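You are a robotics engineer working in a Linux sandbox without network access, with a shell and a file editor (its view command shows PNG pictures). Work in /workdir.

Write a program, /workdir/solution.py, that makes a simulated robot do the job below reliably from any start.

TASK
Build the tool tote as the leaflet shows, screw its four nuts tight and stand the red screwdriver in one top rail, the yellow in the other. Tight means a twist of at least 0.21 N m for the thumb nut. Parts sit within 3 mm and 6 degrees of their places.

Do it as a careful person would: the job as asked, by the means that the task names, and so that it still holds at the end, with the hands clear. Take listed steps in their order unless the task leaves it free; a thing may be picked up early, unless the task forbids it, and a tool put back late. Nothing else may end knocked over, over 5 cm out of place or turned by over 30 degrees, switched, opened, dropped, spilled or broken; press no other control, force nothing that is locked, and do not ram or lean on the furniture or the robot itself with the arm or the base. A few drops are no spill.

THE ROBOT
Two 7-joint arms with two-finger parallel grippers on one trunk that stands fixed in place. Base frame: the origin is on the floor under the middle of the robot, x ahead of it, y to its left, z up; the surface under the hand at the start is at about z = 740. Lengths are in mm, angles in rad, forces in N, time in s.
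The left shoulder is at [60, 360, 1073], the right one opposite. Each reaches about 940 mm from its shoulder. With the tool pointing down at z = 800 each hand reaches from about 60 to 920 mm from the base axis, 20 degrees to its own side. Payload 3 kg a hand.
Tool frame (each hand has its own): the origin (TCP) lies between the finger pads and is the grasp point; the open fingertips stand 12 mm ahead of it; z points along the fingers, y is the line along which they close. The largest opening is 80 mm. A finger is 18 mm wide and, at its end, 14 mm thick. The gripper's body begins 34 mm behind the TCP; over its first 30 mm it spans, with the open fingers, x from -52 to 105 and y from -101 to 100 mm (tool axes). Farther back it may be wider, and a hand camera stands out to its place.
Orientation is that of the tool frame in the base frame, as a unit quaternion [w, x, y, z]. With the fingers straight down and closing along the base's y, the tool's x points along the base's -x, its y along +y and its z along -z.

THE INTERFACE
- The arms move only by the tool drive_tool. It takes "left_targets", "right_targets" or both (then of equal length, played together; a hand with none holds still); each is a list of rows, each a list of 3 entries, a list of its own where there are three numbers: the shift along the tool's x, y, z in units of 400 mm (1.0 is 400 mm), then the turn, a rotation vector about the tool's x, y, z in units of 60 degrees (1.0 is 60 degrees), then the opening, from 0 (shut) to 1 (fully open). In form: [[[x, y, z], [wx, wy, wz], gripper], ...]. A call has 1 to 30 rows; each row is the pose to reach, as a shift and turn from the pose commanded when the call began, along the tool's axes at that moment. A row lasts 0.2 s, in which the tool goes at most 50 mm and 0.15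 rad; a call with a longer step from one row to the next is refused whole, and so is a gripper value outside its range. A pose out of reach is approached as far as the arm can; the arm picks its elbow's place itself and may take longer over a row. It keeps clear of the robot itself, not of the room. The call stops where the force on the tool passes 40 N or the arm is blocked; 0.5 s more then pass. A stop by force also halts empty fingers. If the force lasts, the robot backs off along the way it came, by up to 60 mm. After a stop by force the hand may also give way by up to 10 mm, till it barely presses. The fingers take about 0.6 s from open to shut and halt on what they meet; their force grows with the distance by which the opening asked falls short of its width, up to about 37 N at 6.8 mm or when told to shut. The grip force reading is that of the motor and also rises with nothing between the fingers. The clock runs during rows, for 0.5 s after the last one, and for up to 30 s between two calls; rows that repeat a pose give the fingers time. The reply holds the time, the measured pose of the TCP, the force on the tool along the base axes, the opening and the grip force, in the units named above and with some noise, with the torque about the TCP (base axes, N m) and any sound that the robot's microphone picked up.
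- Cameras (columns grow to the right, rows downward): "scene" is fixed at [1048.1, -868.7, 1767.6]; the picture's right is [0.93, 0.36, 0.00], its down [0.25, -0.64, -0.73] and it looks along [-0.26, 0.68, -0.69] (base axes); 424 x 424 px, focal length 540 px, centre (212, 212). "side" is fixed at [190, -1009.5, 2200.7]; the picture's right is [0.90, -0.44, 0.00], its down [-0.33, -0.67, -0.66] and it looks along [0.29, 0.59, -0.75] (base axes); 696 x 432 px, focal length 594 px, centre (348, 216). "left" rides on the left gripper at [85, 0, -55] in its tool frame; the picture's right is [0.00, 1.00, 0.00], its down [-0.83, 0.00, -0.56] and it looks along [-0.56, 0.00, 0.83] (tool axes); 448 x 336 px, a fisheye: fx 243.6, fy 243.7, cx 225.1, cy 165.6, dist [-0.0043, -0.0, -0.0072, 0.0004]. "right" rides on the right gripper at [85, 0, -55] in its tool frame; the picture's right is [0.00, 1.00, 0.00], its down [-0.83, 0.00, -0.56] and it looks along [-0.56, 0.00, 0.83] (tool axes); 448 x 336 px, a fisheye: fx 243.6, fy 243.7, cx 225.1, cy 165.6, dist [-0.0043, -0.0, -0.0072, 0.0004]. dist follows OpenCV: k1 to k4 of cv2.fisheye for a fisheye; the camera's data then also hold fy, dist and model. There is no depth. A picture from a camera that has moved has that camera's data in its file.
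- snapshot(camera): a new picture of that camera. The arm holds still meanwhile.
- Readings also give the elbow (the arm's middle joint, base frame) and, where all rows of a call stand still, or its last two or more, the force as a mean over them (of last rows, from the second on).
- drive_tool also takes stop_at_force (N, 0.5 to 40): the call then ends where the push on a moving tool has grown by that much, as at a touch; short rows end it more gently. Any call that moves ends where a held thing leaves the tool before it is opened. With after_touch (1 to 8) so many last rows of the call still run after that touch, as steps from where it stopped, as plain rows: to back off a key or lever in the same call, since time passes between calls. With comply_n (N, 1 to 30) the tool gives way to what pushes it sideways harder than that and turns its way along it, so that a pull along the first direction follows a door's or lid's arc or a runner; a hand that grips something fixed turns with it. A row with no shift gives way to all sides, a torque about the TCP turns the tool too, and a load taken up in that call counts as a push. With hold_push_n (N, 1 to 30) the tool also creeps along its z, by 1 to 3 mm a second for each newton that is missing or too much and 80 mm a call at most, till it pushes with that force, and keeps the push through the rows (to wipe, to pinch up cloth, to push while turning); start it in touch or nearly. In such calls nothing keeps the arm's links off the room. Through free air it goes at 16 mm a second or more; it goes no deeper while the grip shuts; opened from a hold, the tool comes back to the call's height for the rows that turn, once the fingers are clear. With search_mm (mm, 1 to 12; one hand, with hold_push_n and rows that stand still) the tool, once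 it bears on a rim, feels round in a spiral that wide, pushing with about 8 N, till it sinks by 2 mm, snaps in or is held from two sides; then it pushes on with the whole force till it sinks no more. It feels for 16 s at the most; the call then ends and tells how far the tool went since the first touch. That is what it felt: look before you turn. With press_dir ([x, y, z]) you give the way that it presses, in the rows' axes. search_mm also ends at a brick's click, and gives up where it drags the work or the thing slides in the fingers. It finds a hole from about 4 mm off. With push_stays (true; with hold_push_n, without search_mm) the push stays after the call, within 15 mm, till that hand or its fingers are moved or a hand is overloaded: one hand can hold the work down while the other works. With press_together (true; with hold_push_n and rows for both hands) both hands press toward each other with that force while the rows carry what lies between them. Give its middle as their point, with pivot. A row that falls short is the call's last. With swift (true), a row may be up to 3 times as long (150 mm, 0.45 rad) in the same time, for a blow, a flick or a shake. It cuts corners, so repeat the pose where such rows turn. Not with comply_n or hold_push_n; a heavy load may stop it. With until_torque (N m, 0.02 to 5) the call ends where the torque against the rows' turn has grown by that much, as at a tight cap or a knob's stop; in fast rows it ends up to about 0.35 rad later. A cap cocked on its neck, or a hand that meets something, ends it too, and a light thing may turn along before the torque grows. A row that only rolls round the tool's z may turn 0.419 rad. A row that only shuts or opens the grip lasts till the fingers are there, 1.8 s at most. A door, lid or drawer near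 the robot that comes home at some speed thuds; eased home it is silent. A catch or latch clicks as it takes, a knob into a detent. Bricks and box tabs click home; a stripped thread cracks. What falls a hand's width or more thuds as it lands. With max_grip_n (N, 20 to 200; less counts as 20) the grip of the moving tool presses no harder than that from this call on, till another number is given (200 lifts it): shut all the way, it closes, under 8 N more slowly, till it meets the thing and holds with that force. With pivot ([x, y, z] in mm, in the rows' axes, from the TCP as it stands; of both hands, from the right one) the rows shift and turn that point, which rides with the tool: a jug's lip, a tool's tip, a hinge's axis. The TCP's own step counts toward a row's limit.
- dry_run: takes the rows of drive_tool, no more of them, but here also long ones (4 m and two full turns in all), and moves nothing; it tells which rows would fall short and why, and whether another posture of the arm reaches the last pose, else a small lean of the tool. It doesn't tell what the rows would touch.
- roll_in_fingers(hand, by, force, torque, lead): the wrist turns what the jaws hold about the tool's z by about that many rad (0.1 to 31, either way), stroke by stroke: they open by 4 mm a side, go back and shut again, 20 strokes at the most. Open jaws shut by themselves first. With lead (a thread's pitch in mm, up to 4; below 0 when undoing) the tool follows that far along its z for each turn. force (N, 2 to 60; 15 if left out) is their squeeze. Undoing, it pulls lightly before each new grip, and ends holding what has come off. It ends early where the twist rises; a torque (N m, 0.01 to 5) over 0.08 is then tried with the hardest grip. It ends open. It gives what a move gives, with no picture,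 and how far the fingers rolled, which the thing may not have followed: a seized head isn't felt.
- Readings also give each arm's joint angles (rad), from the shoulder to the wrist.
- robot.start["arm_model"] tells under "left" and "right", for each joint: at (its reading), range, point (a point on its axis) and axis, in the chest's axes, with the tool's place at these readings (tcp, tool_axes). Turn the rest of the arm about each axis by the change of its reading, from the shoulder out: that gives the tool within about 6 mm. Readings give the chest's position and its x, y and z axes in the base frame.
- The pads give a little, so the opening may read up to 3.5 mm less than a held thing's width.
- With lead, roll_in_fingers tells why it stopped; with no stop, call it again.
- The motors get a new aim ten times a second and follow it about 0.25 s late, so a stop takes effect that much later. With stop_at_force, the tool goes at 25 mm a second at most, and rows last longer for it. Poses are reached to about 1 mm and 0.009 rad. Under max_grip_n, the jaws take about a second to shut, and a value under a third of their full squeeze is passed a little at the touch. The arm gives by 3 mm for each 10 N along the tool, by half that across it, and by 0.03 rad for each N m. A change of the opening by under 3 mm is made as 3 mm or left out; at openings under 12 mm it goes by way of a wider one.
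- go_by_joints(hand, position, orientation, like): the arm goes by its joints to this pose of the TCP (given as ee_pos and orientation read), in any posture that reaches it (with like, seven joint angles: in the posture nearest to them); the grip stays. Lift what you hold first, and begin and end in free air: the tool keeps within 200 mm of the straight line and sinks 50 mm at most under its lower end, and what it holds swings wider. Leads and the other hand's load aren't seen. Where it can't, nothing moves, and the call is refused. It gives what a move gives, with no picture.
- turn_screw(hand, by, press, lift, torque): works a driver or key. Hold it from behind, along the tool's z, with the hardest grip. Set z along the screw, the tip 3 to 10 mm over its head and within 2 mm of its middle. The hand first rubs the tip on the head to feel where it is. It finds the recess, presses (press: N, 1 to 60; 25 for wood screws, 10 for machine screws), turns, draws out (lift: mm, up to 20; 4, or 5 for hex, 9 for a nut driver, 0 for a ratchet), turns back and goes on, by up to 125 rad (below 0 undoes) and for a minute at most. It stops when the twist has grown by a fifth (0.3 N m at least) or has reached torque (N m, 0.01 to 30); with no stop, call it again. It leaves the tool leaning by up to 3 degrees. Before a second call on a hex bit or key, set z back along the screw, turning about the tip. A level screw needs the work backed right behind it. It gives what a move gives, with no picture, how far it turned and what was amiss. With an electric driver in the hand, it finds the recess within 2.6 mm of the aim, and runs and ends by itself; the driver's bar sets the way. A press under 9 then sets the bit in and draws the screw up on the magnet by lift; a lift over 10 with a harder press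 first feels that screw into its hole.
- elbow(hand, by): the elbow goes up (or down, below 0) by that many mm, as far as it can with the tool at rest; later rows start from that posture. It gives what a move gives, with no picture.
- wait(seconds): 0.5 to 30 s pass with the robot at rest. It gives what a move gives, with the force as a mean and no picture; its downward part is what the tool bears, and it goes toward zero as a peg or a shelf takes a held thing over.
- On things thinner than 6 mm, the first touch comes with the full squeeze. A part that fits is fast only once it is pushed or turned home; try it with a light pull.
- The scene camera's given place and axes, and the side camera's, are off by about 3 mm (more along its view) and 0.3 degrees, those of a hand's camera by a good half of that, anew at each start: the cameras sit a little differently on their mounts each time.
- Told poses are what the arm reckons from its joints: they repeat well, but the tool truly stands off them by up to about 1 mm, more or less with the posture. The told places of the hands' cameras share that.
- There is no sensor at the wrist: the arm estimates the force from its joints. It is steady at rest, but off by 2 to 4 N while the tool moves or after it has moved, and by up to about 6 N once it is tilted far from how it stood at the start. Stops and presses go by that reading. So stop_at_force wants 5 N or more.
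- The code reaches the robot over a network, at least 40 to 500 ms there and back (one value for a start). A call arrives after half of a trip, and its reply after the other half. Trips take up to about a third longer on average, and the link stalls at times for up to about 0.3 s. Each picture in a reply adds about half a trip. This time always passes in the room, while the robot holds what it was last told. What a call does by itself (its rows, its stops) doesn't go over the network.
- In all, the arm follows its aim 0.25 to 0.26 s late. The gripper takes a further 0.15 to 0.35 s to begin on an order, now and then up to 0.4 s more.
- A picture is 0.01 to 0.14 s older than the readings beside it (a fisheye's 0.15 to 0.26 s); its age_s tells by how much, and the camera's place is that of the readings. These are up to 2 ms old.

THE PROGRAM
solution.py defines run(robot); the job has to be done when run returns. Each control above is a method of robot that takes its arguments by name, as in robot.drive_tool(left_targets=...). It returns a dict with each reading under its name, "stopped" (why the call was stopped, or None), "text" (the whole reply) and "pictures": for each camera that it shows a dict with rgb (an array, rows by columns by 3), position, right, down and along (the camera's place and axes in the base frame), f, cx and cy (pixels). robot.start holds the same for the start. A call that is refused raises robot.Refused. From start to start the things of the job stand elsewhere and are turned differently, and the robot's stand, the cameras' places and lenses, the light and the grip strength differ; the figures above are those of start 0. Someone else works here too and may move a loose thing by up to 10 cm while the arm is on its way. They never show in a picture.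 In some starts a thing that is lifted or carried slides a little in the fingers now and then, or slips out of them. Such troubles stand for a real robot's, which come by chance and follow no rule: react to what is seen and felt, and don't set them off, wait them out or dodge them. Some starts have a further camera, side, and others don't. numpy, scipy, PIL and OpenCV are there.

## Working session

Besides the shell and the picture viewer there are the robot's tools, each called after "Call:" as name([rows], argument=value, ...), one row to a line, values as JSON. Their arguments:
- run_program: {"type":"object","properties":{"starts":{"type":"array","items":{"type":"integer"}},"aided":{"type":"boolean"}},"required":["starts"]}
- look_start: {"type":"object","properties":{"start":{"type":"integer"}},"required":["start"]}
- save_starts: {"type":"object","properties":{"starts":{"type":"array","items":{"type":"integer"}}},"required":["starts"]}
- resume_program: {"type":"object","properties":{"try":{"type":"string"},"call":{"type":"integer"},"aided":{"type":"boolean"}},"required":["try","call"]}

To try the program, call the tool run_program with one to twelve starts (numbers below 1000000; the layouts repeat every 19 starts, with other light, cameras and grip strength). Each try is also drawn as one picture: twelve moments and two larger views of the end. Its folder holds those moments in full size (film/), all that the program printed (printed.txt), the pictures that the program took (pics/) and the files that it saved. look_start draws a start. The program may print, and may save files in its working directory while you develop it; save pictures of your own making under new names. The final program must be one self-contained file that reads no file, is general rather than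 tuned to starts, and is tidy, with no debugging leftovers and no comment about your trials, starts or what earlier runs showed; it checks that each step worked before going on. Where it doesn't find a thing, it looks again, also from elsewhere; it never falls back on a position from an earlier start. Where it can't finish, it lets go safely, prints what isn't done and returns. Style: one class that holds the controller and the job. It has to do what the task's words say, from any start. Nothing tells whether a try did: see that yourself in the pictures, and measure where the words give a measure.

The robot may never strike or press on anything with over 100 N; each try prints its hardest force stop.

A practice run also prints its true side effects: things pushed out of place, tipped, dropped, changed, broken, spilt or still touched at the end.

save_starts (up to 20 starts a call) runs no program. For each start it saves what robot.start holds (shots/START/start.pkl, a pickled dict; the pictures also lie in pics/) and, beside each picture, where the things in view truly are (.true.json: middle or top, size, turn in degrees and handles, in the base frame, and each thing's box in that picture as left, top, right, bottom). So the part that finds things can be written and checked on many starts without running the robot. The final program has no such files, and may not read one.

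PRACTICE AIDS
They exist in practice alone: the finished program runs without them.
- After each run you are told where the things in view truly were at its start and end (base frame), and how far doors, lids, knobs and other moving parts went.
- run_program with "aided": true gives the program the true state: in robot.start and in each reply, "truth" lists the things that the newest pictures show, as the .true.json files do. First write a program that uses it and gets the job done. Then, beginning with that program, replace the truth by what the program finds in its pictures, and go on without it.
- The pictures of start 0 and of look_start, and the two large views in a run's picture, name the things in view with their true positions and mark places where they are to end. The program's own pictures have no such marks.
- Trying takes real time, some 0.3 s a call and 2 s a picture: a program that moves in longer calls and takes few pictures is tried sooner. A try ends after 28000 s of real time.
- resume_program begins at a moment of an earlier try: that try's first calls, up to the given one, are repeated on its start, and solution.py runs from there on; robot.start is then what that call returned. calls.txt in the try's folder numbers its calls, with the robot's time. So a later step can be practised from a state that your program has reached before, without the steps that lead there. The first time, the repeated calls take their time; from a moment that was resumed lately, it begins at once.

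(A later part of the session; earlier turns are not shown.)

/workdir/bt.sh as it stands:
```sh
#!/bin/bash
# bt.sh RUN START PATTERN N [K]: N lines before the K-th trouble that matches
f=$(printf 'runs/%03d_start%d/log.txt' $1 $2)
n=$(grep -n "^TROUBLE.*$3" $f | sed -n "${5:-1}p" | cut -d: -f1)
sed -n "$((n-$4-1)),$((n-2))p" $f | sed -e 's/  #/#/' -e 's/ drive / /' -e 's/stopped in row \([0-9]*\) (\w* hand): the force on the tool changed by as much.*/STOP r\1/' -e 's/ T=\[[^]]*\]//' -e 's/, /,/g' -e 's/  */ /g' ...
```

View /workdir/v/a.png

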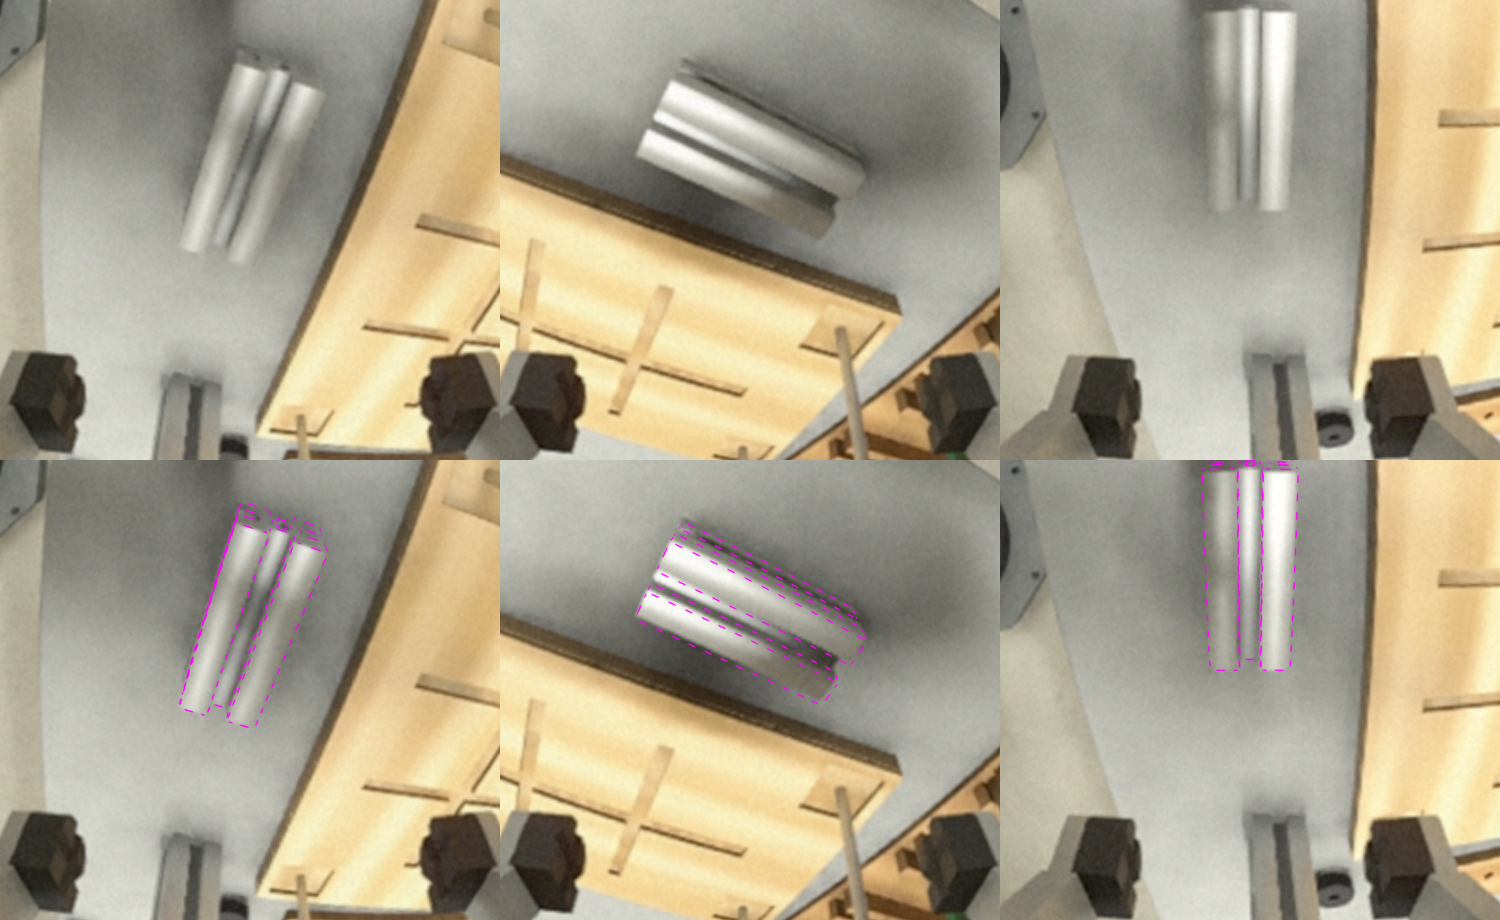

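```bash
cd /workdir; ./bt.sh 22 58 "handle board slipped" 6 1; f=runs/022_start58/log.txt; awk '/#483 t=/{p=1} p' $f | grep -E "^(close|find handle|board|seated|TROUBLE)" | sed 's/np.float64//g;s/array//g;s/  */ /g' | cut -c1-230 | head -24; grep -n -B8 "^close handle" $f | grep pic | head -4;  echo; ./bt.sh 22 60 "slipped" 4 1; ./bt.sh 22 60 "slipped" 5 2;  grep -E "^(close|TROUBLE)" runs/022_start60/log.txt | sed 's/np.float64//g;s/array//g;s/  */ /g' | cut -c1-200
```

```text
sight handle [ 1.26 0.08 0. 0.13 0.01 -0.04] 0.76 [0.24 0.27 0.28 0.11 0.09 0.08]
#479 t=847.2 l [1] p=[849.6,357.8,914.1] F=[2.3,1.2,0.8] w=60.5 g=0.1 
#480 t=850.2 l [12,np.int64(8)] p=[849.8,357.6,886.3] F=[3.3,-0.6,1.5] w=60.5 g=0.0 
#481 t=852.0 l [2] p=[849.8,357.6,886.3] F=[3.3,-0.6,1.5] w=8.8 g=27.1 
#482 t=853.1 l [3] p=[849.7,358.0,908.1] F=[3.1,-1.5,-4.0] w=8.8 g=26.9 
#483 t=855.7 l [19] p=[762.8,186.2,1015.6] F=[2.6,1.9,0.5] w=0.0 g=20.9 stopped in row 10 (left hand): the held thing left the tool; the commanded pos
TROUBLE a handle board slipped out of the fingers build>step>put_in>bring_over>travel>drive>check_grip
seated handle [-0.9 -1.2 -2.24 6.1 0.87 -0.61] 0.19
find handle [0.33, 0.19, 0.15, 0.15]
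board handle 0.09 0.21
close handle [(([591.78, -16.79, 846.61, 89.99, 75.01, 57.7 ]), 0.26), (([594.57, -23.18, 858.9 , 93.94, 80.62, 51.26]), 0.28), (([728.55, -34.4 , 795.54, 54.22, -55.25, -87.07]), (0.0)), (([726.58, -36.3 , 796.73, 51.02, -55.54, 
close handle [(([631.79, 78.87, 841.99, 93.96, -6.36, -4.95]), 0.22), (([630.64, 79.09, 834.64, 91.29, -4.45, -5.89]), 0.24), (([614.25, -67.19, 831.88, 6.63, 117.5 , 127.8 ]), 0.24), (([617.96, -68.69, 822.69, 9.75, 108.9 , 136.9
seated handle [-0.23 0.1 1.53 -3.57 1.78 -1.14] 0.21
find handle [0.28, 0.11]
board handle 0.09 0.18
close handle [(([642.09, 81.03, 828.67, 87.13, -5.33, -8.69]), 0.25), (([642.18, 86.44, 826.52, 86.55, -6.12, -7.36]), 0.24), (([619.56, -68.23, 831.71, 12.82, 122.89, 125.31]), 0.24), (([619.3 , -68.77, 826.71, 13.48, 113.86, 131
seated handle [-0.1 -0.54 1.56 -3.86 1.68 -1.54] 0.21
find handle [0.28, 0.11]
board handle 0.08 0.33
TROUBLE not all parts can be found build>take_stock>survey
seated handle [ 0.04 -0.38 -0.56 3.49 0.43 -0.48] 0.19
find handle [0.33, 0.18, 0.16, 0.15]
board handle 0.08 0.21
close handle [(([ 858.31, -573.83, 809.34, 69.61, -11.37, 16.3 ]), 0.14), (([ 858.21, -573.78, 809.76, 67.67, -14.47, 20.18]), 0.09), (([ 855.85, -713.77, 859.24, -20.96, 136.83, 95.67]), 0.05), (([ 859.87, -715.4 , 864.06, -19.69
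seated handle [-0.68 -0.54 -1.75 -3.71 0.7 -0.39] 0.22
find handle [0.29, 0.12, 0.1]
board handle 0.1 0.19
close handle [(([594.17, -13.58, 826.83, 72.93, 65.26, 62.39]), (0.0)), (([593.78, -12.76, 826.6 , 77.65, 67.42, 60.96]), (0.0)), (([740.72, -32.75, 824.06, 64.62, -74.39, -75.07]), (0.0)), (([725.95, -33.94, 796.63, 46.65, -57.87
seated handle [ 0.48 -0.93 -0.61 -4.05 0.47 -0.34] 0.2
find handle [0.29, 0.12, 0.12]
775-  #520 pic 158 right
777-  #522 pic 159 right
781-  #525 pic 160 left
783-  #527 pic 161 left

#154 t=272.9 r [12,np.int64(8)] p=[885.3,-85.1,805.5] F=[1.1,2.0,-0.9] w=51.8 g=0.1 
#155 t=274.4 r [2] p=[885.4,-85.4,805.4] F=[1.1,1.9,-1.1] w=29.7 g=30.8 
#156 t=275.6 r [3] p=[885.1,-85.1,827.3] F=[0.3,0.7,-0.9] w=29.7 g=31.3 
#157 t=277.4 r [10] p=[867.5,-145.4,899.4] F=[0.3,0.0,1.7] w=0.0 g=22.5 stopped in row 6 (right hand): the held thing left the tool; the commanded pos
#199 t=348.5 r [1] p=[873.4,-110.6,832.3] F=[1.1,0.9,-0.1] w=52.1 g=0.1 
#200 t=351.5 r [12,np.int64(8)] p=[882.0,-105.2,805.9] F=[2.4,2.0,1.6] w=52.1 g=0.1 
#201 t=352.9 r [2] p=[882.1,-105.3,805.8] F=[1.4,1.9,0.8] w=29.7 g=31.3 
#202 t=354.2 r [3] p=[881.9,-106.0,828.2] F=[0.5,1.0,-0.7] w=29.7 g=31.1 
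#203 t=355.6 r [19] p=[866.1,-108.6,905.9] F=[0.9,1.5,1.4] w=19.6 g=0.1 stopped in row 5 (right hand): the held thing left the tool; the commanded pos
TROUBLE a corner post slipped out of the fingers build>step>bring_floor>clear_way>put_aside>set_down>travel>drive>check_grip
TROUBLE a corner post slipped out of the fingers build>step>put_in>bring_over>travel>drive>check_grip
close post [(([879.37, -80. , 755.54, -22.95, 87.79, 23.22]), 0.7), (([879.46, -79.98, 755.45, -22.94, 87.74, 23.25]), 0.7)]
TROUBLE a corner post can't be brought to its place build>step
close post [(([879.25, -80.22, 755.62, -22.88, 87.56, 23.4 ]), 0.71), (([879.3 , -80.21, 755.56, -22.86, 87.51, 23.44]), 0.71)]
TROUBLE a corner post can't be brought to its place build>step
close post [(([879.41, -79.96, 755.38, -22.79, 87.46, 23.57]), 0.71), (([879.45, -79.94, 755.33, -22.76, 87.39, 23.64]), 0.71)]
TROUBLE a corner post can't be brought to its place build>step
```

```bash
cd /workdir; cat src/60_plan.py; sed -n 175,306p src/20_parts.py
```

```text
    # ------------------------------------------------------------ planning

    def way_cost(self, hand, way, opening, cloud, least):
        """What it costs for the hand to pass these poses with little room; 0 if it can't."""
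        if not all(T[2, 2] < -0.5 and self.reaches(hand, T) for T in way):
            return 0.0
        gap = 25.0
        for T in way:
            gap = min(gap, self.room(hand, T, opening, cloud))
            if gap < least:
                return 0.0
        return (26 - gap) / 10

    def approach(self, hand, part, grasp):
        """The poses that the hand passes to take a part."""
        T = stance(part.pose) @ grasp
        return [T, T @ pose(z=-45), self.pulled_in(hand, T @ pose(z=-110), 6), raised(T, lift(part.kind))]

    def holds(self, part, cloud, hands=HANDS, ways=None):
        """The ways to get hold of a part, those with the cheapest grasp first."""
        for (cost, grasp), hand in itertools.product(GRASPS[part.kind] if ways is None else ways, hands):
            T, opening = stance(part.pose) @ grasp, gape(part.kind, grasp)
            tight = T[2, 2] < -0.5 and fingertips(T, opening) > TABLE + 0.5 and self.reaches(hand, T) and \
                self.way_cost(hand, self.approach(hand, part, grasp), opening, cloud, 4)
            if tight:
                yield Hold(hand, grasp, cost, tight + abs(T[1, 3] - self.shoulder[hand][1]) / 1000)

    def plan(self, part, places, entry, hold=None, ways=None, keep_off=NOTHING):
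        """The cheapest move of a part, with this hold or any, to one of the (cost, pose) places from that height down."""
        cloud, best = self.cloud(part), None
        there = heap(cloud, keep_off)
        for hand, grasp, cost, cramp in [hold] if hold else self.holds(part, cloud, ways=ways):
            if best and cost + 1 > best.cost:
                break
            held, first = squared(part.kind, grasp), split(self.shoulder[hand], part.pose @ grasp)[6]
            for (extra, place), turn in itertools.product(places, turns(part.kind)):
                T = place @ turn @ held
                facing = (self.floor[:2, 3] - T[:2, 3]) @ T[:2, 0] / 300 if entry else 0.0
                total = cost + cramp + extra + 0.5 + facing
                if (best and total >= best.cost) or not self.reaches(hand, T):
                    continue
                total += abs(split(self.shoulder[hand], T)[6] - first) / 300
                if best and total >= best.cost:
                    continue
                way = [raised(T, h) for h in (0, entry / 2, entry + HOVER)] + [T @ pose(z=-30)]
                tight = self.way_cost(hand, way, KINDS[part.kind].width + 12, there, 2.5)
                if tight and (not best or total + tight / 2 < best.cost):
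                    best = SimpleNamespace(cost=total + tight / 2, part=part, hand=hand, grasp=grasp, place=place @ turn)
        return best

    def plan_seat(self, part, hold=None):
        """The cheapest move of a part into the tote."""
        places = [(0.0, self.floor @ seat) for seat in self.wanted(part.kind)]
        if part.kind == "nut" and hold and hold.grasp[2, 2] > -0.995:
            return None
        move = self.plan(part, places, KINDS[part.kind].entry, hold, UPRIGHT_ON_NUT if part.kind == "nut" else None)
        if move:
            move.seat = inv(self.floor) @ move.place
        return move

    def handy(self, part, keep_off):
        """Whether a part could be picked up with little lean if these points were in the way too."""
        limit, hands = (1, ["right"]) if part.kind == "nut" else (5, HANDS)
        ways = [way for way in GRASPS[part.kind] if way[0] < limit]
        return any(self.holds(part, heap(self.cloud(part), keep_off), hands, ways))

    def hemmed(self, part, tote):
        """Whether the screwdrivers and the finished tote will leave the hands too little room at a part."""
        return not any(hold.cramp < 2.2 and hold.cost < 9 for hold in self.holds(part, heap(tote, self.block_at_home())))

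    def block_at_home(self):
        """Points on the screwdrivers and their block, where it belongs."""
        load = self.block_load()
        back = pose() if self.block_home is None else self.block_home @ inv(load[0].pose)
        return heap(*(carry(back @ p.pose, SKINS[p.kind]) for p in load))

    def if_moved(self, parts, shift, test, part):
        """What the test would say of a part if these parts were shifted."""
        poses = [p.pose for p in parts]
        for p in parts:
            p.pose = shift @ p.pose
        answer = test(part)
        for p, T in zip(parts, poses):
            p.pose = T
        return answer

    def if_at(self, part, place, test):
        return self.if_moved([part], place @ inv(part.pose), test, part)

    def plan_aside(self, part, keep_off, good, hold=None):
        """The cheapest move of a part to a free spot that passes the test, away from these points."""
        if not (hold or any(self.holds(part, self.cloud(part)))):
            return None
        tree = cKDTree(np.unique(np.r_[self.cloud(part), keep_off][:, :2].round(), axis=0))
        spots = np.stack(np.meshgrid(np.arange(540, 880, 12), np.arange(self.right_edge, 460, 12), [0]), -1).reshape(-1, 3)
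        spots = spots[tree.query(spots[:, :2], distance_upper_bound=30)[0] > 26]
        places = []
        for yaw in range(0, min(KINDS[part.kind].turn, 180) or 1, 30):
            rims = spots[:, None] + carry(pose(yaw=yaw), footprint(part.kind))
            gaps = tree.query(rims[..., :2], distance_upper_bound=80)[0].min(1).clip(0, 80)
            inside = ((rims[..., :2] > (NEAR_EDGE + 10, self.right_edge + 10)) & (rims[..., :1] < LEAFLET_FOOT - 20)).all((1, 2))
            for (x, y, _), gap in zip(spots[inside & (gaps > 14)], gaps[inside & (gaps > 14)]):
                T = pose(x, y, TABLE, yaw)
                cost = max((38 - gap) / 10, (gap - 38) / 60) + apart(T, part.pose) / 600 + max(0, y + 150) / 200
                places += [(cost, T @ pose(yaw=half)) for half in range(0, KINDS[part.kind].turn or 1, 180)]
        places = (p for p in sorted(places, key=lambda p: p[0])[:900] if self.if_at(part, p[1], good))
        for _ in range(8):
            move = self.plan(part, list(itertools.islice(places, 8)), 0, hold, keep_off=keep_off)
            if move:
                return move
        return None

    def plan_hand_over(self, giver, good):
        """Where the part in one hand is to be held, and how the other one takes it so that the test is passed."""
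        part, taker, cloud = self.held[giver], OTHER[giver], self.cloud()
        given = inv(part.grasp)
        for turn, grasp in itertools.islice(takings(part.kind, given), 40):
            taken = turn @ grasp
            down, across = given[:3, 2] + taken[:3, 2], SIDE[giver] * (taken[:3, 2] - given[:3, 2])
            level = np.eye(4)
            down = down if np.linalg.norm(down) > 0.1 else given[:3, 0]
            level[:3, :3] = Rotation.align_vectors([(0, 1, 0), -UP], [unit(across), unit(down)])[0].as_matrix()
            level = level @ pose(*-given[:3, 3])
            for z, y, x, pitch in itertools.product((930, 980, 1030), (0, -90, 90), (600, 550), (0, -30, 30, -60, 60)):
                place = twist([x, y, z, 0, pitch, 0]) @ level
                ways = [(giver, place @ given), (giver, place @ given @ pose(z=-60)),
                        (taker, place @ taken), (taker, place @ taken @ pose(z=-110))]
                if all(self.reaches(hand, T, 20) and self.room(hand, T, 80, cloud) > 20 for hand, T in ways):
                    twin = SimpleNamespace(kind=part.kind, pose=place @ turn)
                    if good(twin, Hold(taker, grasp, 0, 0)):
                        return SimpleNamespace(place=place, turn=turn, grasp=grasp)
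                    break
        return None

    def plan_slide(self, part, ways, shifts, good):
        """The first of these slides over the table after which the part lies free and passes the test."""
        cloud, points = self.cloud(part), carry(part.pose, SKINS[part.kind])[:, :2]
        racks = [p for p in self.stands if p.kind == "rack" and part.kind in BOARDS and not fallen(part.pose)]
        tree = cKDTree(np.unique(heap(self.cloud(part, *racks), self.block_at_home())[:, :2].round(), axis=0))
        points = np.unique((points / 6).round(), axis=0) * 6
        starts = sorted(itertools.islice(self.holds(part, cloud, ways=ways), 60), key=lambda hold: hold.cost + hold.cramp)[:12]
        flat = levelled(part.kind, part.pose) if fallen(part.pose) else part.pose
        flat = raised(flat, (TABLE - carry(flat, SKINS[part.kind])[:, 2].min()) * fallen(part.pose))
        for shift in shifts if starts else ():
            route = np.linspace((0, 0), shift, 9)
            overlap = (tree.query(points + route[:, None], distance_upper_bound=6)[0] < 6).sum(1)
            if overlap[-1] or overlap.max() > overlap[0] or (points + shift < (NEAR_EDGE, self.right_edge)).any():
                continue
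            for hand, grasp, _, _ in starts:
                way = [pose(*step) @ stance(part.pose) @ grasp for step in route[:0:-2]]
                if self.way_cost(hand, way, gape(part.kind, grasp), cloud, 4):
                    if self.if_at(part, pose(*shift) @ flat, good):
                        return SimpleNamespace(part=part, hand=hand, grasp=grasp, shift=pose(*shift))
                    break
        return None

    def plan_fingertip_slide(self, part, good):
        shifts = sorted(itertools.product(range(-150, 151, 25), repeat=2), key=lambda s: np.hypot(*s))[1:]
        return self.plan_slide(part, on_top(part), shifts, good)

    def in_reach(self, part, *but):
        """Whether a hand could get at a part, were the other small parts and these things not there."""
        return any(hold.cramp < 2.2 for hold in self.holds(part, self.cloud(*self.small(), *but), ways=touches(part)))

    def block_load(self):
        """The screwdrivers' block and the screwdrivers in it."""
        return [p for p in self.stands + self.loose if p.kind in ("block",) + DRIVERS]

    def small(self, *but):
        return [p for p in self.loose if p.kind in SMALL and not any(p is b for b in but)]

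    def plan_pull(self, shift):
        """A pull of the screwdrivers' block along its length by the screwdriver that goes ahead, small parts apart."""
        block, *drivers = load = self.block_load()
        driver = max(drivers, key=lambda p: p.pose[:2, 3] @ shift)
        route = [pose(*shift * share) for share in (0.25, 0.5, 0.75, 1.0)]
        swept = np.concatenate([carry(T @ block.pose, footprint("block")) for T in route])
        around = self.cloud(*load, *self.small())
        on_table = (swept[:, :2] > (NEAR_EDGE, self.right_edge - 20)).all()
        if on_table and cKDTree(around[:, :2]).query(swept[:, :2])[0].min() > 8:
            for hand, grasp, _, _ in self.holds(driver, self.cloud(driver)):
                if self.way_cost(hand, [T @ driver.pose @ grasp for T in route], gape("red", grasp), self.cloud(*load), 4):
                    return SimpleNamespace(part=driver, hand=hand, grasp=grasp, shift=route[-1], swept=swept)
        return None

    def site_cost(self, T):
        """How badly the floor at T suits: the right hand turns all nuts, the left one brings all boards."""
        def lack(hand, kind, height):
            spots = [(T @ seat)[:3, 3] + (0, 0, height) for seat in KINDS[kind].seats]
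            return max(0.0, 15 - min(posture(self.shoulder[hand], tool(p)).stretch for p in spots))

        points = carry(T, FLOOR_RIM)
        tall = [carry(p.pose, (x, 0, 0)) for p in self.loose if p.kind in DRIVERS + ("handle",)
                for x in ((-60, 0, 60) if p.kind == "handle" else (0,))]
        crowded = max([0.0] + [135 - np.linalg.norm((points - p)[:, :2], axis=1).min() for p in tall])
        return lack("right", "nut", 15) + lack("left", "short", 62) / 3 + lack("left", "long", 62) / 3 + \
            max(0.0, NEAR_EDGE - points[:, 0].min()) + crowded / 10

    def shut_out(self, part):
        """A test of whether the floor and its posts, at some pose, would keep the hands from a part."""
        posts = merged([(SHAPES[k], seat) for k in ("floor", "post") for seat in KINDS[k].seats])
        points, cloud = skin(posts, 10), self.cloud(*self.small(), *self.block_load(), *self.built)
        holds = list(itertools.islice(self.holds(part, cloud, ways=touches(part)), 30))
        return lambda T: not any(self.way_cost(hand, self.approach(hand, part, grasp), gape(part.kind, grasp),
                                               heap(carry(T, points)), 10) for hand, grasp, _, _ in holds)

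    def routes(self, stuck):
        """Ways to drag the floor to a good site, as lists of its poses, the best first. The stuck parts can't be moved yet."""
        fixed = cKDTree(np.concatenate([carry(p.pose, SKINS[p.kind]) for p in self.stands])[:, :2])
        small = [(carry(p.pose, footprint(p.kind)), any(p is s for s in stuck),
                  (1 + (p.kind == "rail")) * (1 if self.handy(p, NOTHING) else 2)) for p in self.small()]
        start = np.r_[self.floor[:2, 3], yaw_of(self.floor)]
        slack = min(20.0, fixed.query(carry(self.floor, FLOOR_RIM)[:, :2])[0].min() - 1)
        sites = []
        for x, y, yaw in itertools.product((612, 630, 650, 670), range(-150, 70, 20), range(0, 180, 10)):
            T = pose(x, y, TABLE, yaw)
            gap = fixed.query(carry(T, FLOOR_RIM)[:, :2])[0].min()
            if gap > 20:
                margin = np.mean([self.site_cost(T @ pose(yaw=a)) for a in (-4, 4)])
                sites.append((margin + max(0, 50 - gap) / 20 + apart(T, SITE) / 100, T))
        tests = [self.shut_out(p) for p in stuck]
        sites = [(cost + 6 * sum(test(T) for test in tests), T) for cost, T in sorted(sites, key=lambda s: s[0])[:60]]
        found = []
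        for (cost, T), half in itertools.product(sorted(sites, key=lambda s: s[0])[:30], (0, 180)):
            end = np.r_[T[:2, 3], start[2] + wrap(yaw_of(T) + half - start[2])]
            for shares in BENDS if abs(end[2] - start[2]) < 125 else ():
                via = start + (end - start) * shares
                steps = np.r_[np.linspace(start, via, 6)[1:], np.linspace(via, end, 6)[1:]]
                route = [pose(x, y, TABLE, yaw) for x, y, yaw in steps]
                rims = np.array([carry(P, FLOOR_RIM)[:, :2] for P in route])
                if fixed.query(rims)[0].min() > slack and rims[..., 0].min() > NEAR_EDGE - 40:
                    blocked = sum(intrusion(route, points) / 2 if fast else effort * (intrusion(route, points) > 0)
                                  for points, fast, effort in small)
                    found.append((cost + blocked + abs(end[2] - start[2]) / 60 + np.std(shares), route))
        return [route for _, route in sorted(found, key=lambda f: f[0])]

    def plan_drag(self, stuck=()):
        """A route for the floor, and the post, hand and grasp to drag it by: if it can be, the post that leads."""
        cloud = heap(*(carry(p.pose, SKINS[p.kind]) for p in self.loose if p.kind in DRIVERS + BOARDS))
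        for route in self.routes(stuck)[:40]:
            ways = [(cost + strain([self.floor] + route, post.seat) / 15, post, grasp) for post in self.built
                    if post.kind == "post" for cost, grasp in GRASPS["post"] if cost < 7]
            for (_, post, grasp), hand in itertools.product(sorted(ways, key=lambda way: way[0]), HANDS[::-1]):
                way = [self.floor @ post.seat @ grasp @ pose(z=-110)] + [T @ post.seat @ grasp for T in [self.floor] + route]
                yaws = [split(self.shoulder[hand], T)[6] for T in way]
                if np.abs(np.diff(yaws)).max() < 90 and self.way_cost(hand, way, 52, cloud, 10):
                    return SimpleNamespace(route=route, post=post, hand=hand, grasp=grasp, wary=bool(stuck))
        return None

# ---------------------------------------------------------------- the hand, in the tool frame

LENS = np.array([85.0, 0.0, -55.0])
CAMERA = pose(*LENS) @ twist([0, 0, 0, 0, -34.16, 0]) @ pose(yaw=90)
PALM = [box(-24, 24, -102, 102, -66, -34), box(-31, 31, -102, 102, -112, -66), box(-52, -24, -17, 17, -81, -45)]
RIG = solid(PALM + [box(70, 112, -17, 17, -84, -44), box(24, 90, -10, 10, -105, -65), box(-95, 0, -36, 36, -158, -100)],
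            rounds=[(0, 0, -260, -100, 48, 48)])
RIG_CORNERS = skin(RIG, 60)
BETWEEN_PADS = np.array([1, 0, 1, 0, 1, 0])                 # the shifts and the turn that the pads leave to a held part


def fingers(opening):
    return [box(-x, x, *sorted((side * (opening / 2 + inner), side * (opening / 2 + outer))), z0, z1)
            for x, inner, outer, z0, z1 in ((9, 0, 14, -6, 12), (10, 6, 21, -20, -6), (11, 8, 26, -34, -20))
            for side in (1, -1)]


def tip_depth(lean):
    """How far the fingertips reach below the TCP."""
    return 12 * np.cos(np.radians(lean)) + 9 * abs(np.sin(np.radians(lean)))


def fingertips(T, opening):
    """The height of the lowest corner of the fingers."""
    return T[2, 3] + 12 * T[2, 2] - 9 * abs(T[2, 0]) - (opening / 2 + 14) * abs(T[2, 1])


def hand_shape(opening):
    return solid(list(RIG.boxes) + fingers(opening), rounds=RIG.rounds)


def grasps(kind):
    """Ways to hold a part, as (cost, the tool's pose in the part's frame), the cheapest first."""
    holds = {"post": [(0, 66)], "long": [(-45, 62), (-60, 62)], "short": [(0, 62), (-20, 62), (-30, 62)],
             "divider": [(-22, 65.5), (22, 65.5), (-33, 65.5)], "handle": [(-20, 140), (-45, 140), (45, 140)],
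             "rail": [(-45, 15), (-60, 15), (60, 15)], "nut": [(0, NUT_GRIP)]}.get(kind, [(0, 113)])
    tilts = (0, 2, -2, 4, -4, 6, -6, 8, -8) if kind == "handle" else (0,)
    found = []
    for (rank, (x, z)), lean, tilt in itertools.product(enumerate(holds), range(-55, 56, 5), tilts):
        grasp = tool((x, 0, max(z, tip_depth(lean) + 3)), 0, lean)
        if distance(RIG, carry(inv(grasp), SKINS[kind])).min() > 3:
            cost = rank + abs(lean) / (5 if lean > 0 else 4) + abs(tilt)
            found += [(cost, twist([0, 0, 0, tilt, 0, 0]) @ pose(yaw=yaw) @ grasp)
                      for yaw in range(0, 360, min(KINDS[kind].turn, 180) or 15)]
    return sorted(found, key=lambda g: g[0])


def flat_span(kind):
    """What the fingers span of a board that lies flat: its height, or the bar over the handle board's window."""
    return 19.0 if kind == "handle" else KINDS[kind].level


def side_grasps(kind):
    """Ways to hold a part that has fallen over, leaving room for the other hand to take it the right way."""
    if kind in BOARDS + ("rail",):
        places = {"long": (20, 45, 70, 90), "handle": (30, 0), "rail": (60, 30)}.get(kind, (38,))
        depth = -8.0 if kind == "rail" else KINDS[kind].width / 2 - 1.2
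        middle = KINDS[kind].level - flat_span(kind) / 2
        return [(abs(lean) / 10, pose(yaw=yaw) @ twist([0, 0, middle, roll, 0, 0]) @
                 tool((-x, 0, tip_depth(lean) - depth), 0, lean) @ pose(yaw=half)) for lean in (0, 15, -15, 30, -30)
                for x in places for roll in (90, -90) for yaw in (0, 180) for half in (0, 180)]
    heights = {"post": (22, 34, 10), "nut": ((NUT_HUB + NUT_H) / 2,)}.get(kind, (88, 63))
    leans = (180, 165, 150, 135, 120) if kind == "nut" else (90, 75, 105, 60, 120)
    return [(rank / 2 + back / 5, pose(yaw=yaw) @ tool((0, 0, z), 0, side * lean) @ pose(z=-back))
            for rank, lean in enumerate(leans) for back in ((3, 9.5) if kind == "nut" else (2.5,)) for z in heights
            for side in (1, -1) for yaw in range(0, 360, KINDS[kind].turn or 15)]


def span(kind, grasp):
    """How thick the part is between the fingers."""
    return flat_span(kind) if kind in BOARDS + ("rail",) and abs(grasp[2, 1]) > 0.7 else KINDS[kind].width


def squared(kind, grasp):
    """A grasp as it is once the pads have tilted the handle board to lie flat between them."""
    slight = kind == "handle" and abs(grasp[2, 1]) < 0.2
    return twist([0, 0, 0, -np.degrees(np.arcsin(slight * grasp[2, 1])) * np.sign(grasp[1, 1]), 0, 0]) @ grasp


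GRASPS = {kind: grasps(kind) for kind in KINDS if kind != "floor"}
SIDE_GRASPS = {kind: side_grasps(kind) for kind in GRASPS}
UPRIGHT_ON_NUT = [(cost, grasp) for cost, grasp in GRASPS["nut"] if cost == 0]
AT_BOARD_END = [(lean / 10, pose(yaw=yaw) @ tool((-101, 0, 65), 0, lean)) for lean in (10, 20, 0) for yaw in (0, 180)]
FINGERTIP_DOWN = [(abs(lean) / 5, tool((0, 0, 1 + tip_depth(lean)), yaw, lean))
                  for lean in range(-50, 51, 5) for yaw in range(0, 360, 20)]


def on_top(part):
    """Ways to stand the shut fingertips on a part: in its middle, or toward one of its ends."""
    T, size = stance(part.pose), np.ptp(SKINS[part.kind], axis=0)
    points, ways = carry(T, SKINS[part.kind]), []
    for side in (0, 1, -1) if size.max() > 100 else (0,):
        spot = middle_of(part.kind, T)[:2, 3] + 0.3 * side * size.max() * T[:2, size.argmax()]
        top = inv(T) @ pose(*spot, points[np.linalg.norm(points[:, :2] - spot, axis=1) < 17, 2].max(), yaw_of(T))
        ways += [(cost + abs(side), top @ grasp) for cost, grasp in FINGERTIP_DOWN]
    if fallen(T):
        ways = [way for way in ways if distance(RIG, carry(inv(way[1]), SKINS[part.kind][::5])).min() > 5]
    return sorted(ways, key=lambda way: way[0])


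def turned(turn, ways):
    return [(cost, turn @ grasp) for cost, grasp in ways]


def touches(part):
    """All the ways in which a hand can move a part that stands as it should."""
    return sorted(GRASPS[part.kind] + (on_top(part) if part.kind == "rail" else []), key=lambda way: way[0])


def takings(kind, given):
    """The ways, as (how the part is turned over, grasp), to take a part that the other hand holds with this grasp."""
    body = hand_shape(min(80.0, span(kind, given) + 10))
    taking = skin(hand_shape(gape(kind, GRASPS[kind][0][1])), 8)
    for (_, grasp), turn in itertools.product(GRASPS[kind], alike(kind, pose())):
        T = inv(given) @ turn @ grasp
        if T[2, 2] < 0.3 and all(distance(body, carry(T @ pose(z=z), taking)).min() > 3.5 for z in (0, -20)):
            yield turn, grasp


def lift(kind):
    """How far a part is raised before it is carried off."""
    return 50.0 if kind in DRIVERS else 22.0


def gape(kind, grasp):
    """How far the fingers open to take a part, or to stand on it."""
    if distance(SHAPES[kind], carry(grasp, [(-9, 0, 12), (9, 0, 12), (0, 0, 6)])).min() > 0.5:
        return 0.0
    thick = span(kind, grasp)
    return min(80.0, thick + (52.0 if kind == "handle" and thick < 10 else 16.0 if kind == "nut" else 22.0))
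```

```bash
cd /workdir; sed -n 110,290p src/65_handle.py; cat resc2.py
```

```text
    def over(self, hand, goal):
        return self.tcp(hand)[2, 3] - goal[2, 3]

    def lower(self, hand, goal):
        """Lower the held part toward its seat. Gives how far over it the part stays."""
        part = self.held[hand]
        entry = KINDS[part.kind].entry
        if part.kind in ("long", "rail") and self.over(hand, goal) > entry:
            if self.feel(hand, raised(goal, entry - 9), 7) and self.over(hand, goal) > entry - 5:
                return entry
            self.sight_held([self.look(hand)] + self.side_views(hand, 2), 3)
            slope = np.ptp(carry(self.tcp(hand) @ part.grasp, ends(part.kind))[:, 2])
            log("slope", round(slope, 1))
            if slope > 5:                                   # its far end has caught, which the arm can't feel
                return entry
        self.feel(hand, raised(goal, -4), 7)
        if 2.3 < self.over(hand, goal) < 12:
            log("height0", part.kind, round(self.over(hand, goal), 1))
            self.feel(hand, raised(goal, -4), 7)
        return self.over(hand, goal)

    def put_in(self, move):
        """Take a part, lower it into its seat and see that it sits there."""
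        hand, part, info = move.hand, move.part, KINDS[move.part.kind]
        self.bring_over(move, move.seat)
        height = info.entry
        for attempt, (dx, dy, yaw) in enumerate(DITHER):
            goal = self.line_up(hand, move.seat @ pose(dx, dy, 0, yaw), height + 5, 1 if attempt else 3)
            height = self.lower(hand, goal)
            log("height", part.kind, attempt, round(height, 1))
            if height < (12 if part.kind == "rail" else 2.3):       # a rail that is on its rods drops the rest
                break
            self.move(hand, raised(self.aim[hand], height + 5 - self.over(hand, goal)), step=5, rest=2)
        else:
            raise Trouble(f"a {info.name} does not go into its place")
        self.let_go(hand)
        own, placed = self.look(hand), [(SHAPES[part.kind], self.floor @ move.seat)]
        self.floor = self.tote_in(own, 1.5, placed)
        if not self.find_in_seat([own] + self.side_views(hand, 2, placed), part.kind, move.seat, [self.hand_at(hand)]):
            raise Trouble(f"a {info.name} is not seen in its place")

    def slide_board(self, board, good):
        """Draw a long board along its slot, so that the hand can take it beside the handle board."""
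        shifts = [side * length * board.pose[:2, 0] for length in (60, 70, 50) for side in (1, -1)]
        move = self.plan_slide(board, AT_BOARD_END, shifts, good)
        if move:
            self.take_hold(move.hand, board, move.grasp)
            self.move(move.hand, raised(move.shift @ stance(board.pose) @ move.grasp, 0.5), step=8, stop_at_force=15)
            board.pose = upright(self.tcp(move.hand) @ board.grasp)
            self.let_go(move.hand)
        return bool(move)

    def slide(self, part, good):
        """Draw a part over the table with the fingertips on its top, to where the fingers can get around it."""
        move = self.plan_fingertip_slide(part, good)
        if not move:
            return False
        hand = move.hand
        self.come_to(hand, part, move.grasp)
        self.move(hand, raised(stance(part.pose) @ move.grasp, 6), step=20)
        self.feel(hand, raised(stance(part.pose) @ move.grasp, -6), 5)
        start = self.aim[hand]
        path = between(self.shoulder[hand], start, move.shift @ start, 10)
        self.drive(hand, [start] * 8 + path, hold_push_n=8, press_dir=(-start[2, :3]).tolist())
        part.pose = pose(*(self.tcp(hand) - start)[:2, 3]) @ part.pose
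        self.move(hand, raised(self.aim[hand], 10), step=10)
        self.move(hand, self.aim[hand] @ pose(z=-60), rest=2)
        if fallen(part.pose):
            raise Trouble(f"a {KINDS[part.kind].name} that had fallen was drawn into the open")
        self.sight(hand, part, 8)
        return True

    def pull_block(self, move, keep_off):
        """Pull the screwdrivers' block, unless a part has to be taken out of its way first."""
        tree = cKDTree(move.swept[:, :2])
        blocking = [p for p in self.small() if tree.query(carry(p.pose, footprint(p.kind))[:, :2])[0].min() < 8]
        if blocking:
            return self.put_aside(blocking, np.r_[keep_off, move.swept])
        hand, driver, block = move.hand, move.part, self.block_load()[0]
        self.block_home = block.pose if self.block_home is None else self.block_home
        self.take_hold(hand, driver, move.grasp)
        start = self.aim[hand]
        self.move(hand, move.shift @ start, step=8, stop_at_force=12)
        for part in self.block_load():
            part.pose = pose(*(self.aim[hand] - start)[:2, 3]) @ part.pose
        self.let_go(hand)
        if apart(block.pose, self.block_home) < 20:
            self.block_home = None
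        return True

    def shift_block(self, part, keep_off, good):
        """Pull the screwdrivers' block aside if only that lets a hand move the part."""
        def movable(p):
            loose, self.loose = self.loose, [q for q in self.loose if q is p or q.kind not in SMALL]
            move = self.in_reach(p) and (self.plan_aside(p, keep_off, lambda q: self.handy(q, keep_off))
                                         or p.kind == "rail" and self.plan_fingertip_slide(p, good))
            self.loose = loose
            return move

        load = self.block_load()
        if len(load) < 3 or sum(p is part for p in self.pulled_for) > 1 or movable(part):
            return False
        for length, side in itertools.product((40, 70, 100, 130, 160), (1, -1)):
            shift = load[0].pose[:2, 0] * side * length
            move = self.plan_pull(shift)
            if move and self.if_moved(load, pose(*shift), movable, part) and self.pull_block(move, keep_off):
                self.pulled_for += [part] if self.block_home is not None else []
                return True
        return False

    def return_block(self, keep_off):
        """Pull the screwdrivers' block back to where it stood."""
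        block = self.block_load()[0]
        along = block.pose[:2, 0]
        move = self.plan_pull(along * (along @ (self.block_home - block.pose)[:2, 3]))
        if not (move and self.pull_block(move, keep_off)):
            raise Trouble("the screwdrivers' block can't be put back")

    def clear_around(self, part, keep_off, ways=None):
        """Take away one of the small parts that keep the hand from this one."""
        others = self.small(part)
        for hold in itertools.islice(self.holds(part, self.cloud(part, *others), ways=ways or touches(part)), 12):
            way = self.approach(hold.hand, part, hold.grasp)

            def clear(p):
                return self.way_cost(hold.hand, way, gape(part.kind, hold.grasp), heap(carry(p.pose, SKINS[p.kind])), 4)

            if self.put_aside([p for p in others if not clear(p)], keep_off, lambda p: clear(p) and self.handy(p, keep_off)):
                return True
        return False

    def kept_free(self, route):
        """Points that parts must not be put near: the floor's route, the tote at its end, the block's way back."""
        return heap(carry(route[-1], FINISHED), self.block_at_home(), *(carry(T, FLOOR_RIM * 1.15) for T in route))

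    def make_room(self, parts, keep_off, good):
        """Do one thing that brings one of the parts nearer to passing the test. Tells whether there was one."""
        return any(p.kind == "long" and self.slide_board(p, good) for p in parts) or \
            any(p.kind == "rail" and self.slide(p, good) for p in parts) or \
            any(self.in_reach(p) and self.clear_around(p, keep_off) for p in parts) or \
            any(p.kind in SMALL and self.shift_block(p, keep_off, good) for p in parts) or \
            any(not self.in_reach(p) and self.clear_around(p, keep_off) for p in parts)

    def misplaced(self, part, route):
        """Whether a part lies on the floor's route, or would be out of reach once the tote stands at its end."""
        return len(route) > 1 and intrusion(route, carry(part.pose, SKINS[part.kind])) > 0 or \
            self.hemmed(part, carry(route[-1], FINISHED))

    def clear_way(self, parts, route):
        """Do one thing toward getting these parts out of the way. Tells whether there was one."""
        keep_off, parts = self.kept_free(route), sorted(parts, key=lambda p: p.kind != "rail")
        return self.put_aside(parts, keep_off, lambda p: self.handy(p, keep_off) and not self.misplaced(p, route)) or \
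            self.make_room([p for p in parts if not self.handy(p, NOTHING)], keep_off,
                           lambda p: self.handy(p, NOTHING) or not self.misplaced(p, route))

    def drag_floor(self, drag):
        """Drag the floor by one of its posts."""
        hand, post = drag.hand, SimpleNamespace(kind="post", pose=self.floor @ drag.post.seat)
        self.built = [p for p in self.built if p is not drag.post]
        try:
            self.take_hold(hand, post, drag.grasp)
        finally:
            self.built.append(drag.post)
        stops = [self.aim[hand]] + [T @ drag.post.seat @ drag.grasp for T in drag.route]
        self.drive(hand, [T for A, B in zip(stops, stops[1:]) for T in between(self.shoulder[hand], A, B, 12, 4)])
        self.floor = drag.route[-1]
        self.let_go(hand)
        self.look_at_tote(hand)
        if any(intrusion(drag.route + [self.floor], carry(p.pose, SKINS[p.kind])) > 20 for p in self.small()):
            raise Trouble("the floor may have pushed a part along")

    def look_at_tote(self, hand):
        spot = self.floor[:3, 3] + (-30, 0, 250)
        self.floor = self.tote_in(self.look_from(hand, tool(spot, self.bearing(hand, spot) / 2)), 9)

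from resc import *
KS=dict(post=1,short=5,long=7,divider=9,handle=10,rail=2,nut=14,red=18)
def case(seed,kind):
    rng=np.random.default_rng(seed); n=int(rng.integers(19)); b=Dry(Fake(start(n))); b.floor,b.loose,b.stands=pickle.load(open(f'x/w{n}.pkl','rb'))
    b.notes=set(); b.rows=b.calls=0; b.story=[]
    k=KS[kind] if kind!='nut' or seed%2 else 2
    while len(b.built)-1<k or (k>4 and not b.sited): b.step()
    p=([q for q in b.loose if q.kind==kind] or [q for q in b.loose if q.kind in DRIVERS])[0]; tree=cKDTree(b.cloud(p)[:,:2]); R_=rests(kind); R_=[r for r in R_ if fallen(r[0])]
    for i in range(3000):
        s=rng.uniform(); c=p.pose[:2,3]*s+b.floor[:2,3]*(1-s)+rng.normal(size=2)*(30+i/20)
        T=pose(*c,TABLE,rng.uniform(0,360))@R_[rng.integers(len(R_))][0]; q=carry(T,SKINS[kind])[:,:2]
        if tree.query(q)[0].min()>3 and q[:,0].min()>520 and q[:,0].max()<900 and (np.abs(carry(inv(b.floor),np.c_[q,q[:,0]*0])[:,:2])>(137,82)).any(1).all(): break
    p.pose=alike(kind,T)[0]
    return go(b,f'{kind}{seed} L{n} t{tilt_of(p.pose):.0f}',8)
if __name__=='__main__':
    ims=[case(s,k) for k in sys.argv[3:] for s in range(int(sys.argv[1]),int(sys.argv[2]))]
    mont(ims,3,f'v/r_{sys.argv[3]}.png')
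```

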